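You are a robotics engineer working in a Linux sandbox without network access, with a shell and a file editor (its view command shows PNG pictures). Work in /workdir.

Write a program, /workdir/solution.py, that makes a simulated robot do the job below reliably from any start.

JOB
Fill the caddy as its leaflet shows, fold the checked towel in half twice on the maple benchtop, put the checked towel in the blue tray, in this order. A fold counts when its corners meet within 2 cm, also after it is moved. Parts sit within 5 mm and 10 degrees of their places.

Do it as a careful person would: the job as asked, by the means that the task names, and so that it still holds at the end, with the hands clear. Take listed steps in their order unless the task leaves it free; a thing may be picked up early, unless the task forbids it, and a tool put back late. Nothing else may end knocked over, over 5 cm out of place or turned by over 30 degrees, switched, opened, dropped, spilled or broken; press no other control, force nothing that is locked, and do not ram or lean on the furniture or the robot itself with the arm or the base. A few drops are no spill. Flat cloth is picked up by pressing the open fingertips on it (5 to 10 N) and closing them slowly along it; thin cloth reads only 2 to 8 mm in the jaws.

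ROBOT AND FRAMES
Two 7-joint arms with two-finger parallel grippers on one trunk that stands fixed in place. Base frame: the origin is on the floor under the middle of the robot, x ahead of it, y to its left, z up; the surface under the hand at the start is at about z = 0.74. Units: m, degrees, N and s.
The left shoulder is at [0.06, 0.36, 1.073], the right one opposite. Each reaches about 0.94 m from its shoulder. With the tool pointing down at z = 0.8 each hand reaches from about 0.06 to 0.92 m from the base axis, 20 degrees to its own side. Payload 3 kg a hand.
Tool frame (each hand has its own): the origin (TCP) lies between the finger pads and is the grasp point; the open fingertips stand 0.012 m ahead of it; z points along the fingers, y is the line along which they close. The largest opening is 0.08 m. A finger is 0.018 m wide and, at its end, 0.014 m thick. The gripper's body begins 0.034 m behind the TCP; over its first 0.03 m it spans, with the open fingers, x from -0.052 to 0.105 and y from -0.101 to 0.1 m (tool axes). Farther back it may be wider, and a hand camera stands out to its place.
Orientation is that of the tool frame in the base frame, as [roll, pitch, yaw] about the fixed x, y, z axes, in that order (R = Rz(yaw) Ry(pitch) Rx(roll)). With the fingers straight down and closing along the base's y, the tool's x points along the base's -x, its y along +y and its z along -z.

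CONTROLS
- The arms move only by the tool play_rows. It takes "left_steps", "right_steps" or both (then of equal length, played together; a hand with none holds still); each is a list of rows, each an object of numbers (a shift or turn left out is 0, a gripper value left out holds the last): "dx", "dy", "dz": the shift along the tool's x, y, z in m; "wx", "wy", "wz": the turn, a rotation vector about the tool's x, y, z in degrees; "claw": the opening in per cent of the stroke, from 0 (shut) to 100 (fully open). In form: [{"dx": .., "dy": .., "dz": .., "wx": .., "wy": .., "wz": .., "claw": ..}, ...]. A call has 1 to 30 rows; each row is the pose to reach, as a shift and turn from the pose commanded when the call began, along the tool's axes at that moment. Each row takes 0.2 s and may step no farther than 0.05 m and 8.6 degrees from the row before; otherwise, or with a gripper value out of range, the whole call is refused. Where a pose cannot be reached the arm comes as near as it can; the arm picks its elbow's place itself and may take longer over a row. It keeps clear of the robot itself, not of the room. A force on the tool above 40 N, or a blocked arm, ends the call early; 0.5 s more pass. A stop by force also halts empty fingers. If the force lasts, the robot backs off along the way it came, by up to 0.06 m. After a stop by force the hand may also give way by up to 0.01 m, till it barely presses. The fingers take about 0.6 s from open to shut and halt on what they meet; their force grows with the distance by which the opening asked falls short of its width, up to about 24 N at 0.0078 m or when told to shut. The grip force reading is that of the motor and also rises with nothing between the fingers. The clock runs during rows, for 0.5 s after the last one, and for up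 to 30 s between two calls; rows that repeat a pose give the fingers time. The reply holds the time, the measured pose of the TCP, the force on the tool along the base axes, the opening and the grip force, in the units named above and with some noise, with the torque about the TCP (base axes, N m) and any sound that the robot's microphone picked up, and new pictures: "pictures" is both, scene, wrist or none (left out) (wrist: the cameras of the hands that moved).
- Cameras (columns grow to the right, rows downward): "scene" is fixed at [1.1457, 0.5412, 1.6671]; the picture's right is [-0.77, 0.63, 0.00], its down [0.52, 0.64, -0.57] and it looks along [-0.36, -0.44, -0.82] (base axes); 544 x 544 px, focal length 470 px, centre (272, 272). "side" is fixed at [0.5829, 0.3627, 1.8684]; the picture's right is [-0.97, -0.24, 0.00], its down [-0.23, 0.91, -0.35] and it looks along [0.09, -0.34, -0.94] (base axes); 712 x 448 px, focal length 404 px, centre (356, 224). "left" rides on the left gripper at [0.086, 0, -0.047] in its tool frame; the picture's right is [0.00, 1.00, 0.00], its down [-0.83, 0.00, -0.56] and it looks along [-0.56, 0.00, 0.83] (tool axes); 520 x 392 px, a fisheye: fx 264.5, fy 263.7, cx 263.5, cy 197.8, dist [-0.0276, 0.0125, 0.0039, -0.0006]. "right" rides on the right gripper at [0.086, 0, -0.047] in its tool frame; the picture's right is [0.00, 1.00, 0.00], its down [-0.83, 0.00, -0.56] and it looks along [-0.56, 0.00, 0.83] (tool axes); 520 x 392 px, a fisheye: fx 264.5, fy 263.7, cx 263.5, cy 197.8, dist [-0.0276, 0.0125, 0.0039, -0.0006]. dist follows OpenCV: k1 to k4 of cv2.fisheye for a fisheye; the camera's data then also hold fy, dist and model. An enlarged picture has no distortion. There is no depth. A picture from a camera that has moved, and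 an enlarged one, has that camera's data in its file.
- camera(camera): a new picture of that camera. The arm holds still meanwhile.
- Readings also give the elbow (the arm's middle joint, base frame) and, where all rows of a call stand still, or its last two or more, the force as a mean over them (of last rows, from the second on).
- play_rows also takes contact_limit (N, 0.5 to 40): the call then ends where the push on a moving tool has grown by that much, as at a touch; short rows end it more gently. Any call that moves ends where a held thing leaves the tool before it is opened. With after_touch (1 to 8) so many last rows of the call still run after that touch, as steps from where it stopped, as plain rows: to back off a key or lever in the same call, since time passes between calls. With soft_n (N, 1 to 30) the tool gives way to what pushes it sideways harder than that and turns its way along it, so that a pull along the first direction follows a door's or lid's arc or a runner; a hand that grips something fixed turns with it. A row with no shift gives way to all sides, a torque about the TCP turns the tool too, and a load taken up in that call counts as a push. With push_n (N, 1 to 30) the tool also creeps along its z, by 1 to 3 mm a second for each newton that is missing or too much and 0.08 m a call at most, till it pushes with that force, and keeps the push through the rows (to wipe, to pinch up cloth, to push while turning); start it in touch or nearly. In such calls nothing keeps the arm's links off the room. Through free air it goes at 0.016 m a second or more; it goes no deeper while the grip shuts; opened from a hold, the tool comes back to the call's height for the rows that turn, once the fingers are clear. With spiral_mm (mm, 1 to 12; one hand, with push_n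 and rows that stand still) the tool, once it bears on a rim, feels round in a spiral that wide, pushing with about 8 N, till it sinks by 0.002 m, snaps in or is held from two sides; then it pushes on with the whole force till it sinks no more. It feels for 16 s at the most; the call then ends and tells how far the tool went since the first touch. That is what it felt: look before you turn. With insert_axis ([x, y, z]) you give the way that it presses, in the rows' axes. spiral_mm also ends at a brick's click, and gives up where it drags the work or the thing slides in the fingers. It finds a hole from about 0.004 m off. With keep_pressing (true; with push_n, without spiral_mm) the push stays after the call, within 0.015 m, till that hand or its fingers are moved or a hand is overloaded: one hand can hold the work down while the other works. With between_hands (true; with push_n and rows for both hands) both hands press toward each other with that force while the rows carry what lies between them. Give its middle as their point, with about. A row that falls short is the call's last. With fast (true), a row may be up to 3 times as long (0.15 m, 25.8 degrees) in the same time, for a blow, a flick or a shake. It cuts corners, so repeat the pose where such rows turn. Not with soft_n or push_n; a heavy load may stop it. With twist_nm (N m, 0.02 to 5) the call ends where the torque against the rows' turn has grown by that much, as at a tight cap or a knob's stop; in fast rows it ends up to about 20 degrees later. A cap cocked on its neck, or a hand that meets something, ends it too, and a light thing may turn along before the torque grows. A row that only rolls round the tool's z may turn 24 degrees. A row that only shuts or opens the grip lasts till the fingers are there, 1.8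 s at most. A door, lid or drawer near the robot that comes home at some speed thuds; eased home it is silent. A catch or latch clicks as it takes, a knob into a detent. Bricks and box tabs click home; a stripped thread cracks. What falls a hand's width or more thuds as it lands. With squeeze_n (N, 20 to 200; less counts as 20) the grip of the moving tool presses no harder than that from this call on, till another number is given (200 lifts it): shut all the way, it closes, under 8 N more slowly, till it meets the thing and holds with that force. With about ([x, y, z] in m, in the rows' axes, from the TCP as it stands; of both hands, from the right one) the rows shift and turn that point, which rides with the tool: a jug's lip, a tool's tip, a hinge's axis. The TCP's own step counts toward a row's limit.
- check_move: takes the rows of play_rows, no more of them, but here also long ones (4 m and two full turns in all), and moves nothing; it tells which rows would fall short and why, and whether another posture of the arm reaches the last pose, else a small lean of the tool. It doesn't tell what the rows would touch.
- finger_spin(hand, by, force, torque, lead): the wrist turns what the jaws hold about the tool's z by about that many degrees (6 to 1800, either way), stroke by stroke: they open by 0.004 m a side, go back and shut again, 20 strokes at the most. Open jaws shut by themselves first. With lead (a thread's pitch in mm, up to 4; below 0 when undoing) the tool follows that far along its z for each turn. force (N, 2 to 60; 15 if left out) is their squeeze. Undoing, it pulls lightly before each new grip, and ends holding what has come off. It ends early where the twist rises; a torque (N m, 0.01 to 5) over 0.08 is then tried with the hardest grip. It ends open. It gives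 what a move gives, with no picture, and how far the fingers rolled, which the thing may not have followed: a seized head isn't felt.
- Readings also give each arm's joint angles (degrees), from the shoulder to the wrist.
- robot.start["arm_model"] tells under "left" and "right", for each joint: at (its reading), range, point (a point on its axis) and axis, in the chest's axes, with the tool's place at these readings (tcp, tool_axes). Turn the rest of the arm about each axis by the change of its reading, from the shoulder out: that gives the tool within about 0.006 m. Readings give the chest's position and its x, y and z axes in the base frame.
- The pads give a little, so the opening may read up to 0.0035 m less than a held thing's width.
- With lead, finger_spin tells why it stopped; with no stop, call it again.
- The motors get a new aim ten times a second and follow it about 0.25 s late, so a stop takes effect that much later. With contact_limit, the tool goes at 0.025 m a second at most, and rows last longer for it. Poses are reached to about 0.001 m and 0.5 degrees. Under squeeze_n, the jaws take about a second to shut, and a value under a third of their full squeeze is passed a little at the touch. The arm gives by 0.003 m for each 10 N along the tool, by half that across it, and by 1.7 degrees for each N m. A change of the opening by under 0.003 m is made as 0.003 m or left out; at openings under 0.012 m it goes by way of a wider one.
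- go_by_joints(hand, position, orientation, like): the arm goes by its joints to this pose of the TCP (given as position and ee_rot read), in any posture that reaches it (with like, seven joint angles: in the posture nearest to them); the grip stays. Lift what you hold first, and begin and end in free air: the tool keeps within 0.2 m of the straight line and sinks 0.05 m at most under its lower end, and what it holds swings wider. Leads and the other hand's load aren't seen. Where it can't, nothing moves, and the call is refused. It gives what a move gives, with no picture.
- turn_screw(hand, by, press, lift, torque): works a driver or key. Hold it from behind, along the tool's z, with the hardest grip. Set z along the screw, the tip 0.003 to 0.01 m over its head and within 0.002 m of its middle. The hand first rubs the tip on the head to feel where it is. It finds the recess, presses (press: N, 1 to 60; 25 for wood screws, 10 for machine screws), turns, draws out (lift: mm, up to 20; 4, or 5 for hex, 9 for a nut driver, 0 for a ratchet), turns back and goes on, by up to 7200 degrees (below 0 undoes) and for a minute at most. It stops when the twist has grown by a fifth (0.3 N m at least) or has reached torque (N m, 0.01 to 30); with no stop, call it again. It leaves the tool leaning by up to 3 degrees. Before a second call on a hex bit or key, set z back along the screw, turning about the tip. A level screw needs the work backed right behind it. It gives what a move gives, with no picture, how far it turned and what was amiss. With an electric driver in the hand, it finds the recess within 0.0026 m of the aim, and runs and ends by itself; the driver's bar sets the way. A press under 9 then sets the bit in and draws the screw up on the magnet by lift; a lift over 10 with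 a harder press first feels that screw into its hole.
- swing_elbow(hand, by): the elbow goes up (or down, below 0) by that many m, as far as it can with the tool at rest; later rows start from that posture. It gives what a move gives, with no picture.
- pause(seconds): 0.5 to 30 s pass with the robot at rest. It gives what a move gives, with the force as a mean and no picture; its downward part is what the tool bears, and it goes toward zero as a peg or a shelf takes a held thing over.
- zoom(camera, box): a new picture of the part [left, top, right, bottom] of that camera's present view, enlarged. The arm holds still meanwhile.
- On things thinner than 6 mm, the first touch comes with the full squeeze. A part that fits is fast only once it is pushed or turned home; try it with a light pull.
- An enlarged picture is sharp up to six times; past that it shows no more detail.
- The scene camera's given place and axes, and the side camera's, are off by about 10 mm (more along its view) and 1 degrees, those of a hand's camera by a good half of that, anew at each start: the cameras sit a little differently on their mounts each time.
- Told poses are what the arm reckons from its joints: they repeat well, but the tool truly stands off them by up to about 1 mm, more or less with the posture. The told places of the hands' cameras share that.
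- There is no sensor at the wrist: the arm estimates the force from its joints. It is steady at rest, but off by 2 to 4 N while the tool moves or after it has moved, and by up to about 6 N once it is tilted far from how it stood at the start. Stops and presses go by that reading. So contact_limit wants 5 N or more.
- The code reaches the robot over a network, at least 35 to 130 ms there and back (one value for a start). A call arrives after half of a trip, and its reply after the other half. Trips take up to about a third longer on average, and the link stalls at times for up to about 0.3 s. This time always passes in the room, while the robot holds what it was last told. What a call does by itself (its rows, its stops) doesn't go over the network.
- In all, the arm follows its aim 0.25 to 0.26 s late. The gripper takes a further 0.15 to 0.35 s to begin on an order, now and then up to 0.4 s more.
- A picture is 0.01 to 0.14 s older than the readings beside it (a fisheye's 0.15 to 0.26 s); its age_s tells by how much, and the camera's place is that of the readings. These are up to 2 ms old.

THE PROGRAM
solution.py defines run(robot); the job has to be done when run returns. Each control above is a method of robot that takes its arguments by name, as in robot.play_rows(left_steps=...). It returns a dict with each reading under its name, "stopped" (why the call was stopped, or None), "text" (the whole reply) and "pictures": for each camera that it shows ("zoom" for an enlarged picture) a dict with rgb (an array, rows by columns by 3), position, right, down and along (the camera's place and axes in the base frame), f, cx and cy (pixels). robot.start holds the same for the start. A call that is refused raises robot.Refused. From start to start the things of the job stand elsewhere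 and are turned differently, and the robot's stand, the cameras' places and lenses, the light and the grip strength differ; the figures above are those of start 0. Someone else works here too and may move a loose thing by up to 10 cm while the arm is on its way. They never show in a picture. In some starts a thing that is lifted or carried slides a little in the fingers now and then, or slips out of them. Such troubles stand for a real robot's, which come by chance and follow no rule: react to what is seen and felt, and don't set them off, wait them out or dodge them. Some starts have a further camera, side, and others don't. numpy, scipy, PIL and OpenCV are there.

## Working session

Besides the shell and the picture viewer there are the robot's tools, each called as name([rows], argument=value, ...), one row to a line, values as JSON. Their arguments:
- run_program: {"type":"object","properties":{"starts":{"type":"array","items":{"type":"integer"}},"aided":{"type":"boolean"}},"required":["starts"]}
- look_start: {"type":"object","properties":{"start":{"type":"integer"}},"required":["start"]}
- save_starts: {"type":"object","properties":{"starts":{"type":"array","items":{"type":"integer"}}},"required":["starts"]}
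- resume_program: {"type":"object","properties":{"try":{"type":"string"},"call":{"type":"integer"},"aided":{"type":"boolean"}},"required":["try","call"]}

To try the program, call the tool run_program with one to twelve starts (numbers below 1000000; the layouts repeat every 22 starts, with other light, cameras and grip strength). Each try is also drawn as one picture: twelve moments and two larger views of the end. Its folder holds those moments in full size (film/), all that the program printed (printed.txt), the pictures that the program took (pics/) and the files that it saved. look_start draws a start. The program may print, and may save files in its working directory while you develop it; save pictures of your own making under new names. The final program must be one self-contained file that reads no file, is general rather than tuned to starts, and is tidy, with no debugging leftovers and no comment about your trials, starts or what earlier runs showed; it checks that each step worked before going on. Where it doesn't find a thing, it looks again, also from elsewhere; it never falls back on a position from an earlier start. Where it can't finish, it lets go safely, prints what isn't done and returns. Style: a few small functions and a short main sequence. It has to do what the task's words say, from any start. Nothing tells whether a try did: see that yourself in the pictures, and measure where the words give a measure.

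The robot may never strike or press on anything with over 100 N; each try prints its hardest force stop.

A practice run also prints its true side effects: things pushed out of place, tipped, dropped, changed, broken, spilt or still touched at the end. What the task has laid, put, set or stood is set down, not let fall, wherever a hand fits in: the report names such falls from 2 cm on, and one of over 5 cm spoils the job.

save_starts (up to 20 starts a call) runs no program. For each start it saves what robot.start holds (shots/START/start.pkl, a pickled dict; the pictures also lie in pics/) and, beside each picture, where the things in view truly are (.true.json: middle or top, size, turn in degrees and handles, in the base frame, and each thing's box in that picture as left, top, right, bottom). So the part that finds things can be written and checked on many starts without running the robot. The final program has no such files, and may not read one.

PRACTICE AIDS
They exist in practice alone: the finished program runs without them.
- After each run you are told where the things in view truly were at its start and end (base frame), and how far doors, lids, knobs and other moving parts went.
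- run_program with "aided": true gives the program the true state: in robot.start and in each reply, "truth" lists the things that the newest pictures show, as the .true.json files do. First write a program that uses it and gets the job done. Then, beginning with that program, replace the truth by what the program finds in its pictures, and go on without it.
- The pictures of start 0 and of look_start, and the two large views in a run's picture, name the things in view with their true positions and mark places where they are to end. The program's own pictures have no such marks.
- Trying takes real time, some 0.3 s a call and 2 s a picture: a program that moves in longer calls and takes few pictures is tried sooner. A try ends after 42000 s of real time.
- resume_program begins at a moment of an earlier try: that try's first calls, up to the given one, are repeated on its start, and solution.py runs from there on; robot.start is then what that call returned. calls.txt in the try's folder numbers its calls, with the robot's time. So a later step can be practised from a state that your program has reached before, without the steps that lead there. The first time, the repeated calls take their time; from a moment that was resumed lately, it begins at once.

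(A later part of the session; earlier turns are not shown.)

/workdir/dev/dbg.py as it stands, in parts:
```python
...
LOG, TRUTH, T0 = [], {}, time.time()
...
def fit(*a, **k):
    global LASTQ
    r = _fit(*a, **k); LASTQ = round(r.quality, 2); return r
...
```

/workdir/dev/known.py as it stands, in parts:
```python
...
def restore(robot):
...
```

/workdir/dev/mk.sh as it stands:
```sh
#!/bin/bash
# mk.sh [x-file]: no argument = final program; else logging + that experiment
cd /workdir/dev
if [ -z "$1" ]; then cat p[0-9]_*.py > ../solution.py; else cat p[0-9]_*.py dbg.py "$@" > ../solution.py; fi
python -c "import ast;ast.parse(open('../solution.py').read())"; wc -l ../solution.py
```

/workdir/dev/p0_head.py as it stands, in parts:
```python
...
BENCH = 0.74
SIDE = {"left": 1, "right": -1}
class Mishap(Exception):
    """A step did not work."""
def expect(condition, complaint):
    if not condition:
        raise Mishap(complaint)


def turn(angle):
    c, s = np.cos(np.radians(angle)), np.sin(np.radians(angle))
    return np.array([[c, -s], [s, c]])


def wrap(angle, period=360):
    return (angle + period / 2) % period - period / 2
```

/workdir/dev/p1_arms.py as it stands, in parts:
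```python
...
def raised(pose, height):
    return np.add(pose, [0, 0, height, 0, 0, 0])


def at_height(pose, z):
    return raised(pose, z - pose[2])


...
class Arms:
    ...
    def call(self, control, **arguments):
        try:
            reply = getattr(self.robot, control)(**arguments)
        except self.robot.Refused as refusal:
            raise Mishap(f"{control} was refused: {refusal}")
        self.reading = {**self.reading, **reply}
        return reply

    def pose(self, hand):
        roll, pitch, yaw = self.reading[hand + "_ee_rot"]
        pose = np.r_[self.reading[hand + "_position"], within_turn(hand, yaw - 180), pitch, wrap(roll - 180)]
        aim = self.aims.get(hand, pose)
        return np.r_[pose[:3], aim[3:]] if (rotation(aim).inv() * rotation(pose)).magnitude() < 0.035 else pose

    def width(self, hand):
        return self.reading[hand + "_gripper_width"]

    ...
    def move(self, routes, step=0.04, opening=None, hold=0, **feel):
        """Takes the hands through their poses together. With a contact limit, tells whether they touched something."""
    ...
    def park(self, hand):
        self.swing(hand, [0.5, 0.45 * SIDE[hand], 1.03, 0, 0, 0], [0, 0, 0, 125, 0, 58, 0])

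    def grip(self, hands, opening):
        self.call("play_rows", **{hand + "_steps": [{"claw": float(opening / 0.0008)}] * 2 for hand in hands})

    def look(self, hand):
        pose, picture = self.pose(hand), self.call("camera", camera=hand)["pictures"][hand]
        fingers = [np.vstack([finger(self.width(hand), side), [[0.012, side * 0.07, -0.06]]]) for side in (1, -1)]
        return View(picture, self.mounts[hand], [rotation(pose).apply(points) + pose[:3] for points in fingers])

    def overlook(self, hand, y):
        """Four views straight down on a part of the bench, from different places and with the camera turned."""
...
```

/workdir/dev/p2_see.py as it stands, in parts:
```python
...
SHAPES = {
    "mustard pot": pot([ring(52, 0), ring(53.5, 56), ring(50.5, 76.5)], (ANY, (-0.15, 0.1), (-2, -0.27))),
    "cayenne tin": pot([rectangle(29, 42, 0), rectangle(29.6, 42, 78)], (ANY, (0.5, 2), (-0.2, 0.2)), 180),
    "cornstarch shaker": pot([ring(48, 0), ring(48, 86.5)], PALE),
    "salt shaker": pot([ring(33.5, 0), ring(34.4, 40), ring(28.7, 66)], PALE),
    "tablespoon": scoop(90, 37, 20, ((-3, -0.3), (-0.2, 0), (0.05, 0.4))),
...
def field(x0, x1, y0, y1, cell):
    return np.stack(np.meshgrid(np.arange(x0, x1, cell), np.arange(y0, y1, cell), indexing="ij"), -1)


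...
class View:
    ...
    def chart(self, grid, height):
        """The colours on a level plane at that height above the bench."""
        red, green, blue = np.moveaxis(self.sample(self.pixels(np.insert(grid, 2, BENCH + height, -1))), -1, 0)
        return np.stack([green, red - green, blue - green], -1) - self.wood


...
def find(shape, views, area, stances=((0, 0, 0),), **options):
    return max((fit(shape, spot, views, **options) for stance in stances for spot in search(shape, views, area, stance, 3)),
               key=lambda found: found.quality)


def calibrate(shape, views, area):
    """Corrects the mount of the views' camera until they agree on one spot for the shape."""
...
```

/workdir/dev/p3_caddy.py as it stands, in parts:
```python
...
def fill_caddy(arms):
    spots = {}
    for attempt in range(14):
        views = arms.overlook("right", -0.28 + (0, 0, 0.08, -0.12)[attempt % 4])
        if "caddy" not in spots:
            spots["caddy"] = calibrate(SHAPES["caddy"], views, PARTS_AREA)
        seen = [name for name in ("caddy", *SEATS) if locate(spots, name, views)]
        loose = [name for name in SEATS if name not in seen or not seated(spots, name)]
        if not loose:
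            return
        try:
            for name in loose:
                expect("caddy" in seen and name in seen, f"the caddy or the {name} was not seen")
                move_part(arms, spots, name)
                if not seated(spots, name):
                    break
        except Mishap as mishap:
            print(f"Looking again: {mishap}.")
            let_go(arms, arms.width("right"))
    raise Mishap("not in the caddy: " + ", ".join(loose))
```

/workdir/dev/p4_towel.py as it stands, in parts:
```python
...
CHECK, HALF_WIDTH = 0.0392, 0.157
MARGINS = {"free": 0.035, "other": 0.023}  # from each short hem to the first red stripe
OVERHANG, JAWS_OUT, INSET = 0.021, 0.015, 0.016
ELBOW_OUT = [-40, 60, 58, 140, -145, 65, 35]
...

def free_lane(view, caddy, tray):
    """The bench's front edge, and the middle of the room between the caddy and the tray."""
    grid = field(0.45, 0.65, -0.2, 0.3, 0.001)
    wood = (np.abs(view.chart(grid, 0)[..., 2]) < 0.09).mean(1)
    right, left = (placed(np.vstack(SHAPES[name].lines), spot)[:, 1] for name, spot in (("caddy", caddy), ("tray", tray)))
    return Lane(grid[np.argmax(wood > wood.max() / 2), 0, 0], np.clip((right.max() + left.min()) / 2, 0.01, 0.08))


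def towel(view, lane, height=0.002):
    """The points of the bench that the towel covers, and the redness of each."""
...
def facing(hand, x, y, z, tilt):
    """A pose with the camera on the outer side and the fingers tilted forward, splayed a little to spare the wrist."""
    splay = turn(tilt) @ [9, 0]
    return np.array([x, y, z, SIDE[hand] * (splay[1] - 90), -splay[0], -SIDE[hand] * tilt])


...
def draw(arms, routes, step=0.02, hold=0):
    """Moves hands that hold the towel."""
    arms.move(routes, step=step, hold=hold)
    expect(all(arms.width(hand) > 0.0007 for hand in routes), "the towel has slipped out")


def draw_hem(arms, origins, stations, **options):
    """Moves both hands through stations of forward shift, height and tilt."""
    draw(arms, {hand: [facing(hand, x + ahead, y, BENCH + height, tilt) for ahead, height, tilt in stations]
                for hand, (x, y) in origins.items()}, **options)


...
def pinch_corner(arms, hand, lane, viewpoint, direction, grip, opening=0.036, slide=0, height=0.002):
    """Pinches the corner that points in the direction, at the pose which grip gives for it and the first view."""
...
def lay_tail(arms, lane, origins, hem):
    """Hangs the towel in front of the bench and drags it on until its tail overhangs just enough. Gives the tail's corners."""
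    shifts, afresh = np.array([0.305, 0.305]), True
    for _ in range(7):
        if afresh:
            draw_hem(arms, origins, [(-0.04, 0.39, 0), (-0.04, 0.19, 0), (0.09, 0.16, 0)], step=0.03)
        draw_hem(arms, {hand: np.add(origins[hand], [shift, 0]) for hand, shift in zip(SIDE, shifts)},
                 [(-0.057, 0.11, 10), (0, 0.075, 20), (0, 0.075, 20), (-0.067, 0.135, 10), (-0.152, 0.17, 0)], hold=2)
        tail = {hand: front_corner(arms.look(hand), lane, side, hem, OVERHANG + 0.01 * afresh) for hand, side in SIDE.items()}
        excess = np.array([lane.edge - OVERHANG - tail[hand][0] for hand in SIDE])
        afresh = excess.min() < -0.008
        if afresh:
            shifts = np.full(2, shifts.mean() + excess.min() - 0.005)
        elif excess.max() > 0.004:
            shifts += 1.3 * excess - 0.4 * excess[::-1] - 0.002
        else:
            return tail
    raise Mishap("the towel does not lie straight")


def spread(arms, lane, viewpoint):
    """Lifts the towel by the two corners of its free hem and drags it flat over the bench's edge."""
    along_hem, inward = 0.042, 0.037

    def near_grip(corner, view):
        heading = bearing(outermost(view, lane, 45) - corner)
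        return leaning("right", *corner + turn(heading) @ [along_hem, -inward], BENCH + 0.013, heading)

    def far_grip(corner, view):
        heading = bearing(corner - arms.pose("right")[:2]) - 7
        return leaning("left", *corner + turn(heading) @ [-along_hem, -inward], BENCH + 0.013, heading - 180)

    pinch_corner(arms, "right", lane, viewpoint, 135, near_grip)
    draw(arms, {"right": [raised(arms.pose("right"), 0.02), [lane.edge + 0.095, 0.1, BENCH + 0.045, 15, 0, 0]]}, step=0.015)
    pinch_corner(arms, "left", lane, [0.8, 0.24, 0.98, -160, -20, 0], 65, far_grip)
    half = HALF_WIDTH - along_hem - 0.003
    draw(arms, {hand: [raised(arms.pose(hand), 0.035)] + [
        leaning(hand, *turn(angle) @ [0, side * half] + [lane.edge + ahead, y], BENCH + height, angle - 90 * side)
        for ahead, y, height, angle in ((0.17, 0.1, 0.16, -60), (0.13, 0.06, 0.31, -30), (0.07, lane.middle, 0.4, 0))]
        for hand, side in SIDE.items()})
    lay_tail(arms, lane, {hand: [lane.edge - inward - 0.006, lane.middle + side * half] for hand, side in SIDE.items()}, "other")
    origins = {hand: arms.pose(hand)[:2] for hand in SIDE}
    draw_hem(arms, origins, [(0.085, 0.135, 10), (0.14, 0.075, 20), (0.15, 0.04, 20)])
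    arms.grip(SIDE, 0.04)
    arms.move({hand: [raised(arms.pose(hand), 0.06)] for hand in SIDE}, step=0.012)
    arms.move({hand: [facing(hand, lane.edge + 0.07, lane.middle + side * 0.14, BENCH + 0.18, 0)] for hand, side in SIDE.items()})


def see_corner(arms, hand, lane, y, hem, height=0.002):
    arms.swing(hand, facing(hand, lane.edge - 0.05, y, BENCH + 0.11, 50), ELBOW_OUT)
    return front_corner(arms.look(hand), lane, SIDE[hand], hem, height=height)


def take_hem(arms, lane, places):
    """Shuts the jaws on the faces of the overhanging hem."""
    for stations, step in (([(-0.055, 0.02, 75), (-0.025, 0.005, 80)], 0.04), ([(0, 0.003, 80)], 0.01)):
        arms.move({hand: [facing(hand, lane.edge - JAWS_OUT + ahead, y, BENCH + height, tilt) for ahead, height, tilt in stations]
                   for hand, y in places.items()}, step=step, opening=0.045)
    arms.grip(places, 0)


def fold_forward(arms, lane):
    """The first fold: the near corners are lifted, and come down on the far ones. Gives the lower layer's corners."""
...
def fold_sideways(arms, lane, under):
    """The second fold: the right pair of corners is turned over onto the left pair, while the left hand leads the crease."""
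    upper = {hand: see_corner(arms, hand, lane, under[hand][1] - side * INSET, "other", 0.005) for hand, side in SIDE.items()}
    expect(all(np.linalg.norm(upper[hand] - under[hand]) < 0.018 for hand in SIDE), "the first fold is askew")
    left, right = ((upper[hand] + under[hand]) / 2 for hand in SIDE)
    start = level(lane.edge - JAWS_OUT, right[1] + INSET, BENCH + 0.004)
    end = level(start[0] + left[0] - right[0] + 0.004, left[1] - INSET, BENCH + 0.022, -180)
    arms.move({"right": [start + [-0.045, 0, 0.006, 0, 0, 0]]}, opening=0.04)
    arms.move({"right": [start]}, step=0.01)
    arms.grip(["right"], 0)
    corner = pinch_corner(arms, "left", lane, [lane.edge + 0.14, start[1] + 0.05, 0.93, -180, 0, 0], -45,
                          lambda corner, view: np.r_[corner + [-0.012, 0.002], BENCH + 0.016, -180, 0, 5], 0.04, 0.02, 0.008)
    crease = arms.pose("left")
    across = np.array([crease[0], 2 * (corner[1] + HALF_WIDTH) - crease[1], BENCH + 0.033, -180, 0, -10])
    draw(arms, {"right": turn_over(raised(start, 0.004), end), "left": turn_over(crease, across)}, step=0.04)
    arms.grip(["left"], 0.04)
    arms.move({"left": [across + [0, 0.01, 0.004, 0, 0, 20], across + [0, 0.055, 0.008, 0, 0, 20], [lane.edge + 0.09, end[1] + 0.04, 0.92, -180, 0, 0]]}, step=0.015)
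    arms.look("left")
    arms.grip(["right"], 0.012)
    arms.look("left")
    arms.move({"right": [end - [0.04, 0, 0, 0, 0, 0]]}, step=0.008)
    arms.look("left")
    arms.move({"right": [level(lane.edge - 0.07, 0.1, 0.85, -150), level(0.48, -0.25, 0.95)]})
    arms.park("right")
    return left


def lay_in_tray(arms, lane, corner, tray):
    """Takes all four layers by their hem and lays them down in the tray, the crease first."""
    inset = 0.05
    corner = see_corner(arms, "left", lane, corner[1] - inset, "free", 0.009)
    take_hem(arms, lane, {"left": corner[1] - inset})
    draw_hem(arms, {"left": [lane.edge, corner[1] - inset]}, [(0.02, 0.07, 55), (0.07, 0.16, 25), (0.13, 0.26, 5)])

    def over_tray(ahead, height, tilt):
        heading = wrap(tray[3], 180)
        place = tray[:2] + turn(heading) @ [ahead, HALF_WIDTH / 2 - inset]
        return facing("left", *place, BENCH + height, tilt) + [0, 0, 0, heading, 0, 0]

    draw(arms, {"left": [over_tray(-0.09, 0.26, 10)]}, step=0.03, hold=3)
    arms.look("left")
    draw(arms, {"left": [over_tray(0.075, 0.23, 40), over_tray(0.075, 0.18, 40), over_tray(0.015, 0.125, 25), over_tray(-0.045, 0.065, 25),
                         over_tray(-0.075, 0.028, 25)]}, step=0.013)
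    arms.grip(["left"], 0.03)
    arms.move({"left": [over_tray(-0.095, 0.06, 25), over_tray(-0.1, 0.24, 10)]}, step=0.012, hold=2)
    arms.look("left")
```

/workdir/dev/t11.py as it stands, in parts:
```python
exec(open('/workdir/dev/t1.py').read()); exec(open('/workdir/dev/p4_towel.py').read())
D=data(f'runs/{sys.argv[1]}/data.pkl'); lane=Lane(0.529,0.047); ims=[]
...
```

View /workdir/view/m.png

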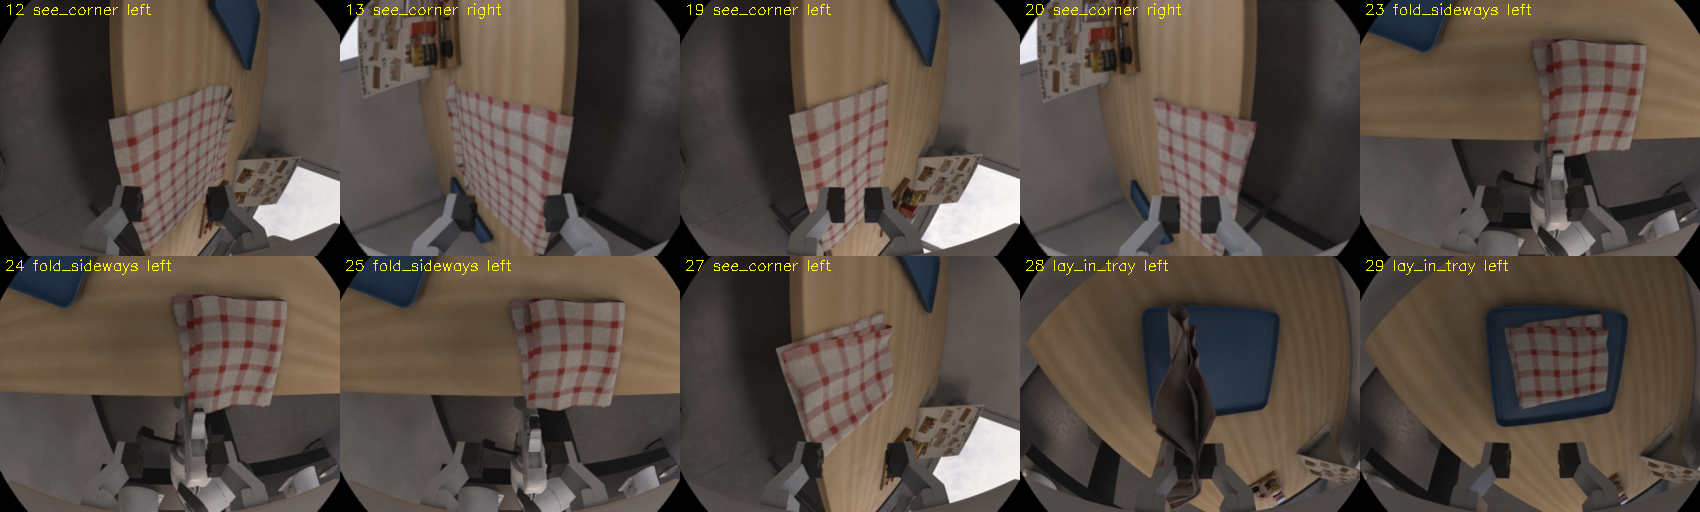

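```bash
cd /workdir
python - <<'EOF'
s=open('dev/p4_towel.py').read()
s=s.replace('''    arms.look("left")
    arms.grip(["right"], 0.012)
    arms.look("left")
    arms.move({"right": [end - [0.04, 0, 0, 0, 0, 0]]}, step=0.008)
    arms.look("left")
''','''    arms.grip(["right"], 0.012)
    arms.move({"right": [end - [0.04, 0, 0, 0, 0, 0]]}, step=0.008)
''')
s=s.replace("left[1] - INSET, BENCH + 0.022, -180)","left[1] - INSET + 0.002, BENCH + 0.024, -180)")
s=s.replace('''        afresh = excess.min() < -0.008
        if afresh:
            shifts = np.full(2, shifts.mean() + excess.min() - 0.005)
''','''        rucked = excess.max() <= 0.004 and tail["left"][1] - tail["right"][1] < 2 * HALF_WIDTH - 0.012
        afresh = excess.min() < -0.008 or rucked
        if afresh:
            shifts = np.full(2, shifts.mean() + excess.min() - 0.005)
''')
a=s.index("def lay_in_tray")
s=s[:a]+'''def over_tray(tray, ahead, height, tilt):
    heading = wrap(tray[3], 180)
    place = tray[:2] + turn(heading) @ [ahead, HALF_WIDTH / 2 - STACK_INSET]
    return facing("left", *place, BENCH + height, tilt) + [0, 0, 0, heading, 0, 0]


def lay_in_tray(arms, lane, corner, tray):
    """Takes all four layers by their hem and lays them down in the tray, the crease first."""
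    y = corner[1] - STACK_INSET
    take_hem(arms, lane, {"left": y})
    draw_hem(arms, {"left": [lane.edge, y]}, [(0.02, 0.07, 55), (0.07, 0.16, 25), (0.13, 0.26, 5)])
    for attempt in range(5):
        draw(arms, {"left": [over_tray(tray, -0.09, 0.26 + 0.02 * attempt, 10)]}, step=0.03, hold=3)
        spot, quality = find(SHAPES["tray"], [arms.look("left")], TRAY_AREA)
        if quality > 0.3:
            moved, tray = np.hypot(*(spot - tray)[:2]) > 0.02, spot
            if not moved:
                break
    expect(quality > 0.3, "the tray was not seen")
    stations = [(0.075, 0.23, 40), (0.075, 0.18, 40), (0.015, 0.125, 25), (-0.045, 0.065, 25), (-0.075, 0.028, 25)]
    draw(arms, {"left": [over_tray(tray, *station) for station in stations]}, step=0.013)
    arms.grip(["left"], 0.03)
    arms.move({"left": [over_tray(tray, -0.095, 0.06, 25), over_tray(tray, -0.05, 0.24, 5)]}, step=0.012, hold=2)
    view = arms.look("left")
    tray = find(SHAPES["tray"], [view], TRAY_AREA).spot
    inside = (np.abs((towel(view, lane, 0.015)[0] - tray[:2]) @ turn(tray[3])) < [0.137, 0.117]).all(1)
    expect(inside.mean() > 0.95, "the towel does not lie within the tray")
'''
s=s.replace("OVERHANG, JAWS_OUT, INSET = 0.021, 0.015, 0.016","OVERHANG, JAWS_OUT, INSET, STACK_INSET = 0.021, 0.015, 0.016, 0.05\nTRAY_AREA = (0.5, 1.05, 0.1, 0.7)")
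s=s.replace('''    arms.park("right")
    return left
''','''    arms.park("right")
    top = see_corner(arms, "left", lane, left[1] - STACK_INSET, "free", 0.009)
    expect(np.linalg.norm(top - left) < 0.022, "the second fold is askew")
    return top
''')
s=s.replace('''def spread(arms, lane, viewpoint):''','''def spread(arms, lane):''').replace('''pinch_corner(arms, "right", lane, viewpoint, 135''','''pinch_corner(arms, "right", lane, TOWEL_VIEW, 135''')
s=s.replace('''def free_lane(view, caddy, tray):
    """The bench's front edge, and the middle of the room between the caddy and the tray."""
    grid = field(0.45, 0.65, -0.2, 0.3, 0.001)
    wood = (np.abs(view.chart(grid, 0)[..., 2]) < 0.09).mean(1)
''','''def find_tray(arms):
    for y in (0.39, 0.3, 0.48):
        views = arms.overlook("left", y)
        spot = calibrate(SHAPES["tray"], views, TRAY_AREA)
        if fit(SHAPES["tray"], spot, views).quality > 0.5:
            arms.park("left")
            return spot
        arms.mounts["left"][:] = 0
    raise Mishap("the tray was not seen")


def free_lane(arms, caddy, tray):
    """The bench's front edge, and the middle of the room between the caddy and the tray."""
    arms.move({"right": [TOWEL_VIEW]}, hold=2)
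    grid = field(0.45, 0.65, -0.2, 0.3, 0.001)
    wood = (np.abs(arms.look("right").chart(grid, 0)[..., 2]) < 0.09).mean(1)
''')
s=s.replace("TRAY_AREA = (0.5, 1.05, 0.1, 0.7)","TRAY_AREA, TOWEL_VIEW = (0.5, 1.05, 0.1, 0.7), [0.62, 0.08, 1.02, 0, -8, 0]")
open('dev/p4_towel.py','w').write(s)
s=open('dev/p3_caddy.py').read()
s=s.replace('''        if not loose:
            return
''','''        if not loose:
            arms.park("right")
            return spots["caddy"]
''')
open('dev/p3_caddy.py','w').write(s)
EOF
cat > dev/p5_main.py <<'EOF'


def stand_down(arms):
    """Sets down on the bench what the hands still hold, and takes them away."""
    holding = [hand for hand in SIDE if 0.0007 < arms.width(hand) < 0.01]
    for hand in SIDE:
        arms.move({hand: [at_height(arms.pose(hand), max(arms.pose(hand)[2], BENCH + 0.12))]})
    if holding:
        arms.move({hand: [facing(hand, 0.7, arms.pose(hand)[1], z, 0) for z in (BENCH + 0.2, BENCH + 0.04)] for hand in holding})
        arms.grip(holding, 0.04)
        arms.move({hand: [raised(arms.pose(hand), 0.15)] for hand in holding})
    for hand in SIDE:
        arms.park(hand)


def run(robot):
    arms = Arms(robot)
    undone = ["fill the caddy", "fold the towel twice", "put the towel in the tray"]
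    try:
        for hand in SIDE:
            arms.park(hand)
        caddy = fill_caddy(arms)
        undone.pop(0)
        tray = find_tray(arms)
        lane = free_lane(arms, caddy, tray)
        spread(arms, lane)
        under = fold_forward(arms, lane)
        corner = fold_sideways(arms, lane, under)
        undone.pop(0)
        lay_in_tray(arms, lane, corner, tray)
        arms.park("left")
    except Mishap as mishap:
        print(f"Stopped: {mishap}. Not done: {', '.join(undone)}.")
        try:
            stand_down(arms)
        except Mishap:
            arms.grip(SIDE, 0.04)
EOF
sed -n '68,80p' runs/045_start0/calls.txt | tr '\n' ';'; grep -n -A14 'plan_move tablespoon' runs/045_start0/note.txt | head -42 | cut -c1-220
```

```text
68 138.6 s camera;69 142.4 s play_rows;70 142.5 s camera;71 144.9 s play_rows;72 145.0 s camera;73 147.4 s play_rows;74 148.8 s play_rows;75 151.0 s play_rows;76 152.0 s play_rows;77 153.4 s play_rows;78 155.0 s play_rows;79 161.8 s play_rows;80 163.2 s play_rows;61:   plan_move tablespoon [  0.593  -0.327   0.764 106.298   0.     20.   ] [ 0.821 -0.29   0.77  84.293  0.    20.   ]
62-70 look 20 right ['confirm', 'pick_up']
63-   confirm tablespoon 0.86 [ 0.3  0.   0.  -0.2] err [0.3, -0.4, 0.0] 0.1 0
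64-72 look 21 right ['confirm', 'pick_up']
65-   confirm tablespoon 0.73 [-1.   0.5  0.  -0.9] err [-0.7, 0.1, 0.0] -0.8 0
66-   lower 0.2 0.0281
67-75 151.0 ['carry', 'move_part'] stopped in row 8 (right hand): the held thing left the tool; the commanded pose is now the measured one 
68-81 look 22 right ['overlook', 'fill_caddy']
69-83 look 23 right ['overlook', 'fill_caddy']
70-85 look 24 right ['overlook', 'fill_caddy']
71-87 look 25 right ['overlook', 'fill_caddy']
72-   locate caddy True [  0.856  -0.352   0.    264.487   0.      0.   ] 0.67 err [0.6, 0.1, 0.0] 0.5 0
73-   locate mustard pot True [  0.894  -0.265   0.006 264.738   0.      0.   ] 0.71 err [0.3, -0.0, 0.0] -0.3 0
74-   locate cayenne tin True [  0.888  -0.331   0.006 264.494   0.      0.   ] 0.81 err [1.2, -0.6, 0.0] 0.5 0
75-   locate cornstarch shaker True [  0.882  -0.391   0.006 264.556   0.      0.   ] 0.69 err [1.2, -0.4, 0.0] -0.4 0
--
79:   plan_move tablespoon [  0.56   -0.391   0.764 116.542   0.     20.   ] [ 0.821 -0.289  0.77  84.487  0.    20.   ]
80-89 look 26 right ['confirm', 'pick_up']
81-   confirm tablespoon 0.67 [-3.3 -1.   0.  -8.4] err [-0.4, 0.1, 0.0] -0.8 180
82-91 look 27 right ['confirm', 'pick_up']
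83-   confirm tablespoon 0.72 [-0.4  0.5  0.   0.5] err [-0.8, 0.6, 0.0] -0.3 180
84-   lower 0.0 0.0277
85-98 look 28 right ['overlook', 'fill_caddy']
86-100 look 29 right ['overlook', 'fill_caddy']
87-102 look 30 right ['overlook', 'fill_caddy']
88-104 look 31 right ['overlook', 'fill_caddy']
89-   locate caddy True [  0.856  -0.352   0.    264.503   0.      0.   ] 0.58 err [0.7, 0.3, 0.0] 0.5 0
90-   locate mustard pot True [  0.894  -0.265   0.006 264.738   0.      0.   ] 0.68 err [-0.0, 0.1, 0.0] -0.3 0
91-   locate cayenne tin True [ 0.888 -0.331  0.006 84.253  0.     0.   ] 0.54 err [1.2, -0.6, 0.0] 0.3 0
92-   locate cornstarch shaker True [  0.882  -0.391   0.006 264.556   0.      0.   ] 0.71 err [0.9, 0.1, 0.0] -0.4 0
93-   locate salt shaker True [  0.877  -0.455   0.006 264.293   0.      0.   ] 0.6 err [2.0, -1.3, 0.0] 0.3 0
--
96:   plan_move tablespoon [  0.559  -0.391   0.764 114.46    0.     20.   ] [ 0.821 -0.289  0.77  84.503  0.    20.   ]
97-106 look 32 right ['confirm', 'pick_up']
98-   confirm tablespoon 0.68 [-1.7 -1.1  0.  -4.6] err [0.6, 0.1, 0.0] 0.8 180
99-108 look 33 right ['confirm', 'pick_up']
100-   confirm tablespoon 0.68 [-1.3  0.1  0.  -0.6] err [-0.7, 0.2, 0.0] 0.3 180
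101-   lower 0.4 0.0281
102-115 look 34 right ['overlook', 'fill_caddy']
103-117 look 35 right ['overlook', 'fill_caddy']
104-119 look 36 right ['overlook', 'fill_caddy']
105-121 look 37 right ['overlook', 'fill_caddy']
```

```bash
cd /workdir; cat > dev/x3.py <<'EOF'
@logged_run
def run(robot):
    arms, caddy, tray = restore(robot)
    def where(tag):
        arms.call('camera', camera='right'); t = TRUTH['tablespoon scoop']; print(tag, arms.reading['t'], arms.pose('right')[:3], arms.width('right'), arms.reading['right_grip_force'], t['centre'], t['yaw'], t['tilt'])
    arms.grip(['right'], 0.008); where('gripped')
    here = arms.pose('right')
    try:
        arms.move({"right": [raised(here, 0.105)]}, step=0.015); where('up')
        arms.move({"right": [[0.821, -0.29, 0.875, 84.3, 0, 20], [0.821, -0.29, 0.805, 84.3, 0, 20]]}, step=0.025, hold=2); where('over')
    except Mishap as m:
        print(m); where('lost'); arms.call('pause', seconds=1); where('later')
EOF
dev/mk.sh known.py x3.py
```

```text
989 ../solution.py
```

resume_program(try="045_start0", call=73, aided=true)

```text
start 0: the program ran to its end; ended at 153 s after 7 calls; force stops 0; side effects: none; picture: runs/052_start0/film.png
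truly, at the start (base frame, m): seasoning caddy middle [0.854, -0.351, 0.753], turned -96.0 degrees; wholegrain mustard pot middle [0.711, -0.284, 0.778], turned -96.0 degrees; cayenne tin middle [0.701, -0.11, 0.779], turned -48.0 degrees; cornstarch shaker middle [0.715, -0.362, 0.783], turned -67.0 degrees; small salt shaker middle [0.79, -0.112, 0.774], turned -52.0 degrees; tablespoon scoop middle [0.592, -0.322, 0.75], turned -74.0 degrees; teaspoon scoop middle [0.576, -0.168, 0.748], turned -74.0 degrees; checked towel middle [0.767, 0.066, 0.745], its own corners [[0.588, 0.21, 0.744], [0.809, 0.107, 0.763], [0.916, -0.11, 0.741], [0.9, 0.207, 0.741]], 65% lying open; maple benchtop top [0.93, 0.0, 0.74], turned -90.0 degrees; linen tray top [0.786, 0.396, 0.744], turned -85.0 degrees; blue tray middle [0.786, 0.396, 0.75], turned -85.0 degrees
truly, at the end (base frame, m): seasoning caddy middle [0.855, -0.352, 0.753], turned -96.0 degrees; wholegrain mustard pot middle [0.894, -0.265, 0.784], turned -81.0 degrees; cayenne tin middle [0.887, -0.33, 0.785], turned 84.0 degrees; cornstarch shaker middle [0.881, -0.391, 0.789], turned -63.0 degrees; small salt shaker middle [0.875, -0.454, 0.78], turned -46.0 degrees; tablespoon scoop middle [0.604, -0.384, 0.75], turned -104.0 degrees; teaspoon scoop middle [0.576, -0.168, 0.748], turned -74.0 degrees; checked towel middle [0.767, 0.066, 0.745], its own corners [[0.588, 0.21, 0.744], [0.809, 0.107, 0.763], [0.916, -0.11, 0.741], [0.9, 0.207, 0.741]], 65% lying open; maple benchtop top [0.93, 0.0, 0.74], turned -90.0 degrees; linen tray top [0.786, 0.396, 0.744], turned -85.0 degrees; blue tray middle [0.786, 0.396, 0.75], turned -85.0 degrees
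gripped 149.1 [ 0.594 -0.327  0.764] 0.0116 18.2 [0.594, -0.321, 0.75] -74.0 1
stopped in row 7 (right hand): the held thing left the tool; the commanded pose is now the measured one
lost 151.3 [ 0.594 -0.328  0.868] 0.0083 0.0 [0.604, -0.384, 0.75] -104.0 0
later 152.9 [ 0.593 -0.327  0.869] 0.0083 0.0 [0.604, -0.384, 0.75] -104.0 0
real 142 sim 152.9
```

```bash
cd /workdir; sed -i 's/raised(here, 0.105)/raised(here, 0.041)/; s/\[\[0.821, -0.29, 0.875, 84.3, 0, 20\], /[/; s/, 0.008); where/, 0); where/' dev/x3.py; dev/mk.sh known.py x3.py
```

```text
989 ../solution.py
```

resume_program(try="045_start0", call=73, aided=true)

```text
start 0: the program ran to its end; ended at 152 s after 7 calls; force stops 0; side effects: none; picture: runs/053_start0/film.png
truly, at the start (base frame, m): seasoning caddy middle [0.854, -0.351, 0.753], turned -96.0 degrees; wholegrain mustard pot middle [0.711, -0.284, 0.778], turned -96.0 degrees; cayenne tin middle [0.701, -0.11, 0.779], turned -48.0 degrees; cornstarch shaker middle [0.715, -0.362, 0.783], turned -67.0 degrees; small salt shaker middle [0.79, -0.112, 0.774], turned -52.0 degrees; tablespoon scoop middle [0.592, -0.322, 0.75], turned -74.0 degrees; teaspoon scoop middle [0.576, -0.168, 0.748], turned -74.0 degrees; checked towel middle [0.767, 0.066, 0.745], its own corners [[0.588, 0.21, 0.744], [0.809, 0.107, 0.763], [0.916, -0.11, 0.741], [0.9, 0.207, 0.741]], 65% lying open; maple benchtop top [0.93, 0.0, 0.74], turned -90.0 degrees; linen tray top [0.786, 0.396, 0.744], turned -85.0 degrees; blue tray middle [0.786, 0.396, 0.75], turned -85.0 degrees
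truly, at the end (base frame, m): seasoning caddy middle [0.855, -0.352, 0.753], turned -96.0 degrees; wholegrain mustard pot middle [0.894, -0.265, 0.784], turned -81.0 degrees; cayenne tin middle [0.887, -0.33, 0.785], turned 84.0 degrees; cornstarch shaker middle [0.881, -0.391, 0.789], turned -63.0 degrees; small salt shaker middle [0.875, -0.454, 0.78], turned -46.0 degrees; tablespoon scoop middle [0.586, -0.337, 0.75], turned -61.0 degrees; teaspoon scoop middle [0.576, -0.168, 0.748], turned -74.0 degrees; checked towel middle [0.767, 0.066, 0.745], its own corners [[0.588, 0.21, 0.744], [0.809, 0.107, 0.763], [0.916, -0.11, 0.741], [0.9, 0.207, 0.741]], 65% lying open; maple benchtop top [0.93, 0.0, 0.74], turned -90.0 degrees; linen tray top [0.786, 0.396, 0.744], turned -85.0 degrees; blue tray middle [0.786, 0.396, 0.75], turned -85.0 degrees
gripped 148.9 [ 0.594 -0.327  0.764] 0.0112 24.0 [0.594, -0.321, 0.75] -74.0 1
stopped in row 3 (right hand): the held thing left the tool; the commanded pose is now the measured one
lost 150.2 [ 0.593 -0.327  0.804] 0.0 18.1 [0.586, -0.337, 0.75] -61.0 0
later 151.9 [ 0.593 -0.327  0.805] 0.0 18.2 [0.586, -0.337, 0.75] -61.0 0
real 8 sim 151.9
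```

```bash
cd /workdir; ls; ls dev; wc -l dev/p*.py; cat dev/mk.sh
```

```text
dev
pics
runs
shots
solution.py
start0
view
base.py
cloth0.py
cloth1.py
cloth2.py
crop.py
dbg.py
dm.py
e1.py
e10.py
e11.py
e12.py
e13.py
e14.py
e15.py
e16.py
e17.py
e18.py
e19.py
e2.py
e20.py
e21.py
e22.py
e23.py
e24.py
e25.py
e26.py
e27.py
e28.py
e29.py
e3.py
e30.py
e31.py
e32.py
e33.py
e34.py
e35.py
e36.py
e4.py
e5.py
e6.py
e7.py
e8.py
e9.py
k2.py
kin.py
known.py
mk.sh
mont.py
mounts.pkl
ortho.py
ortho1.py
ortho2.py
p0_head.py
p1_arms.py
p2_see.py
p3_caddy.py
p4_towel.py
p5_main.py
plan1.py
see.py
sum.sh
t1.py
t10.py
t11.py
t2.py
t3.py
t4.py
t5.py
t6.py
t7.py
t8.py
t9.py
x1.py
x2.py
x3.py
   31 dev/p0_head.py
  115 dev/p1_arms.py
  222 dev/p2_see.py
  212 dev/p3_caddy.py
  267 dev/p4_towel.py
   37 dev/p5_main.py
   53 dev/plan1.py
  937 total
#!/bin/bash
# mk.sh [x-file]: no argument = final program; else logging + that experiment
cd /workdir/dev
if [ -z "$1" ]; then cat p[0-9]_*.py > ../solution.py; else cat p[0-9]_*.py dbg.py "$@" > ../solution.py; fi
python -c "import ast;ast.parse(open('../solution.py').read())"; wc -l ../solution.py
```

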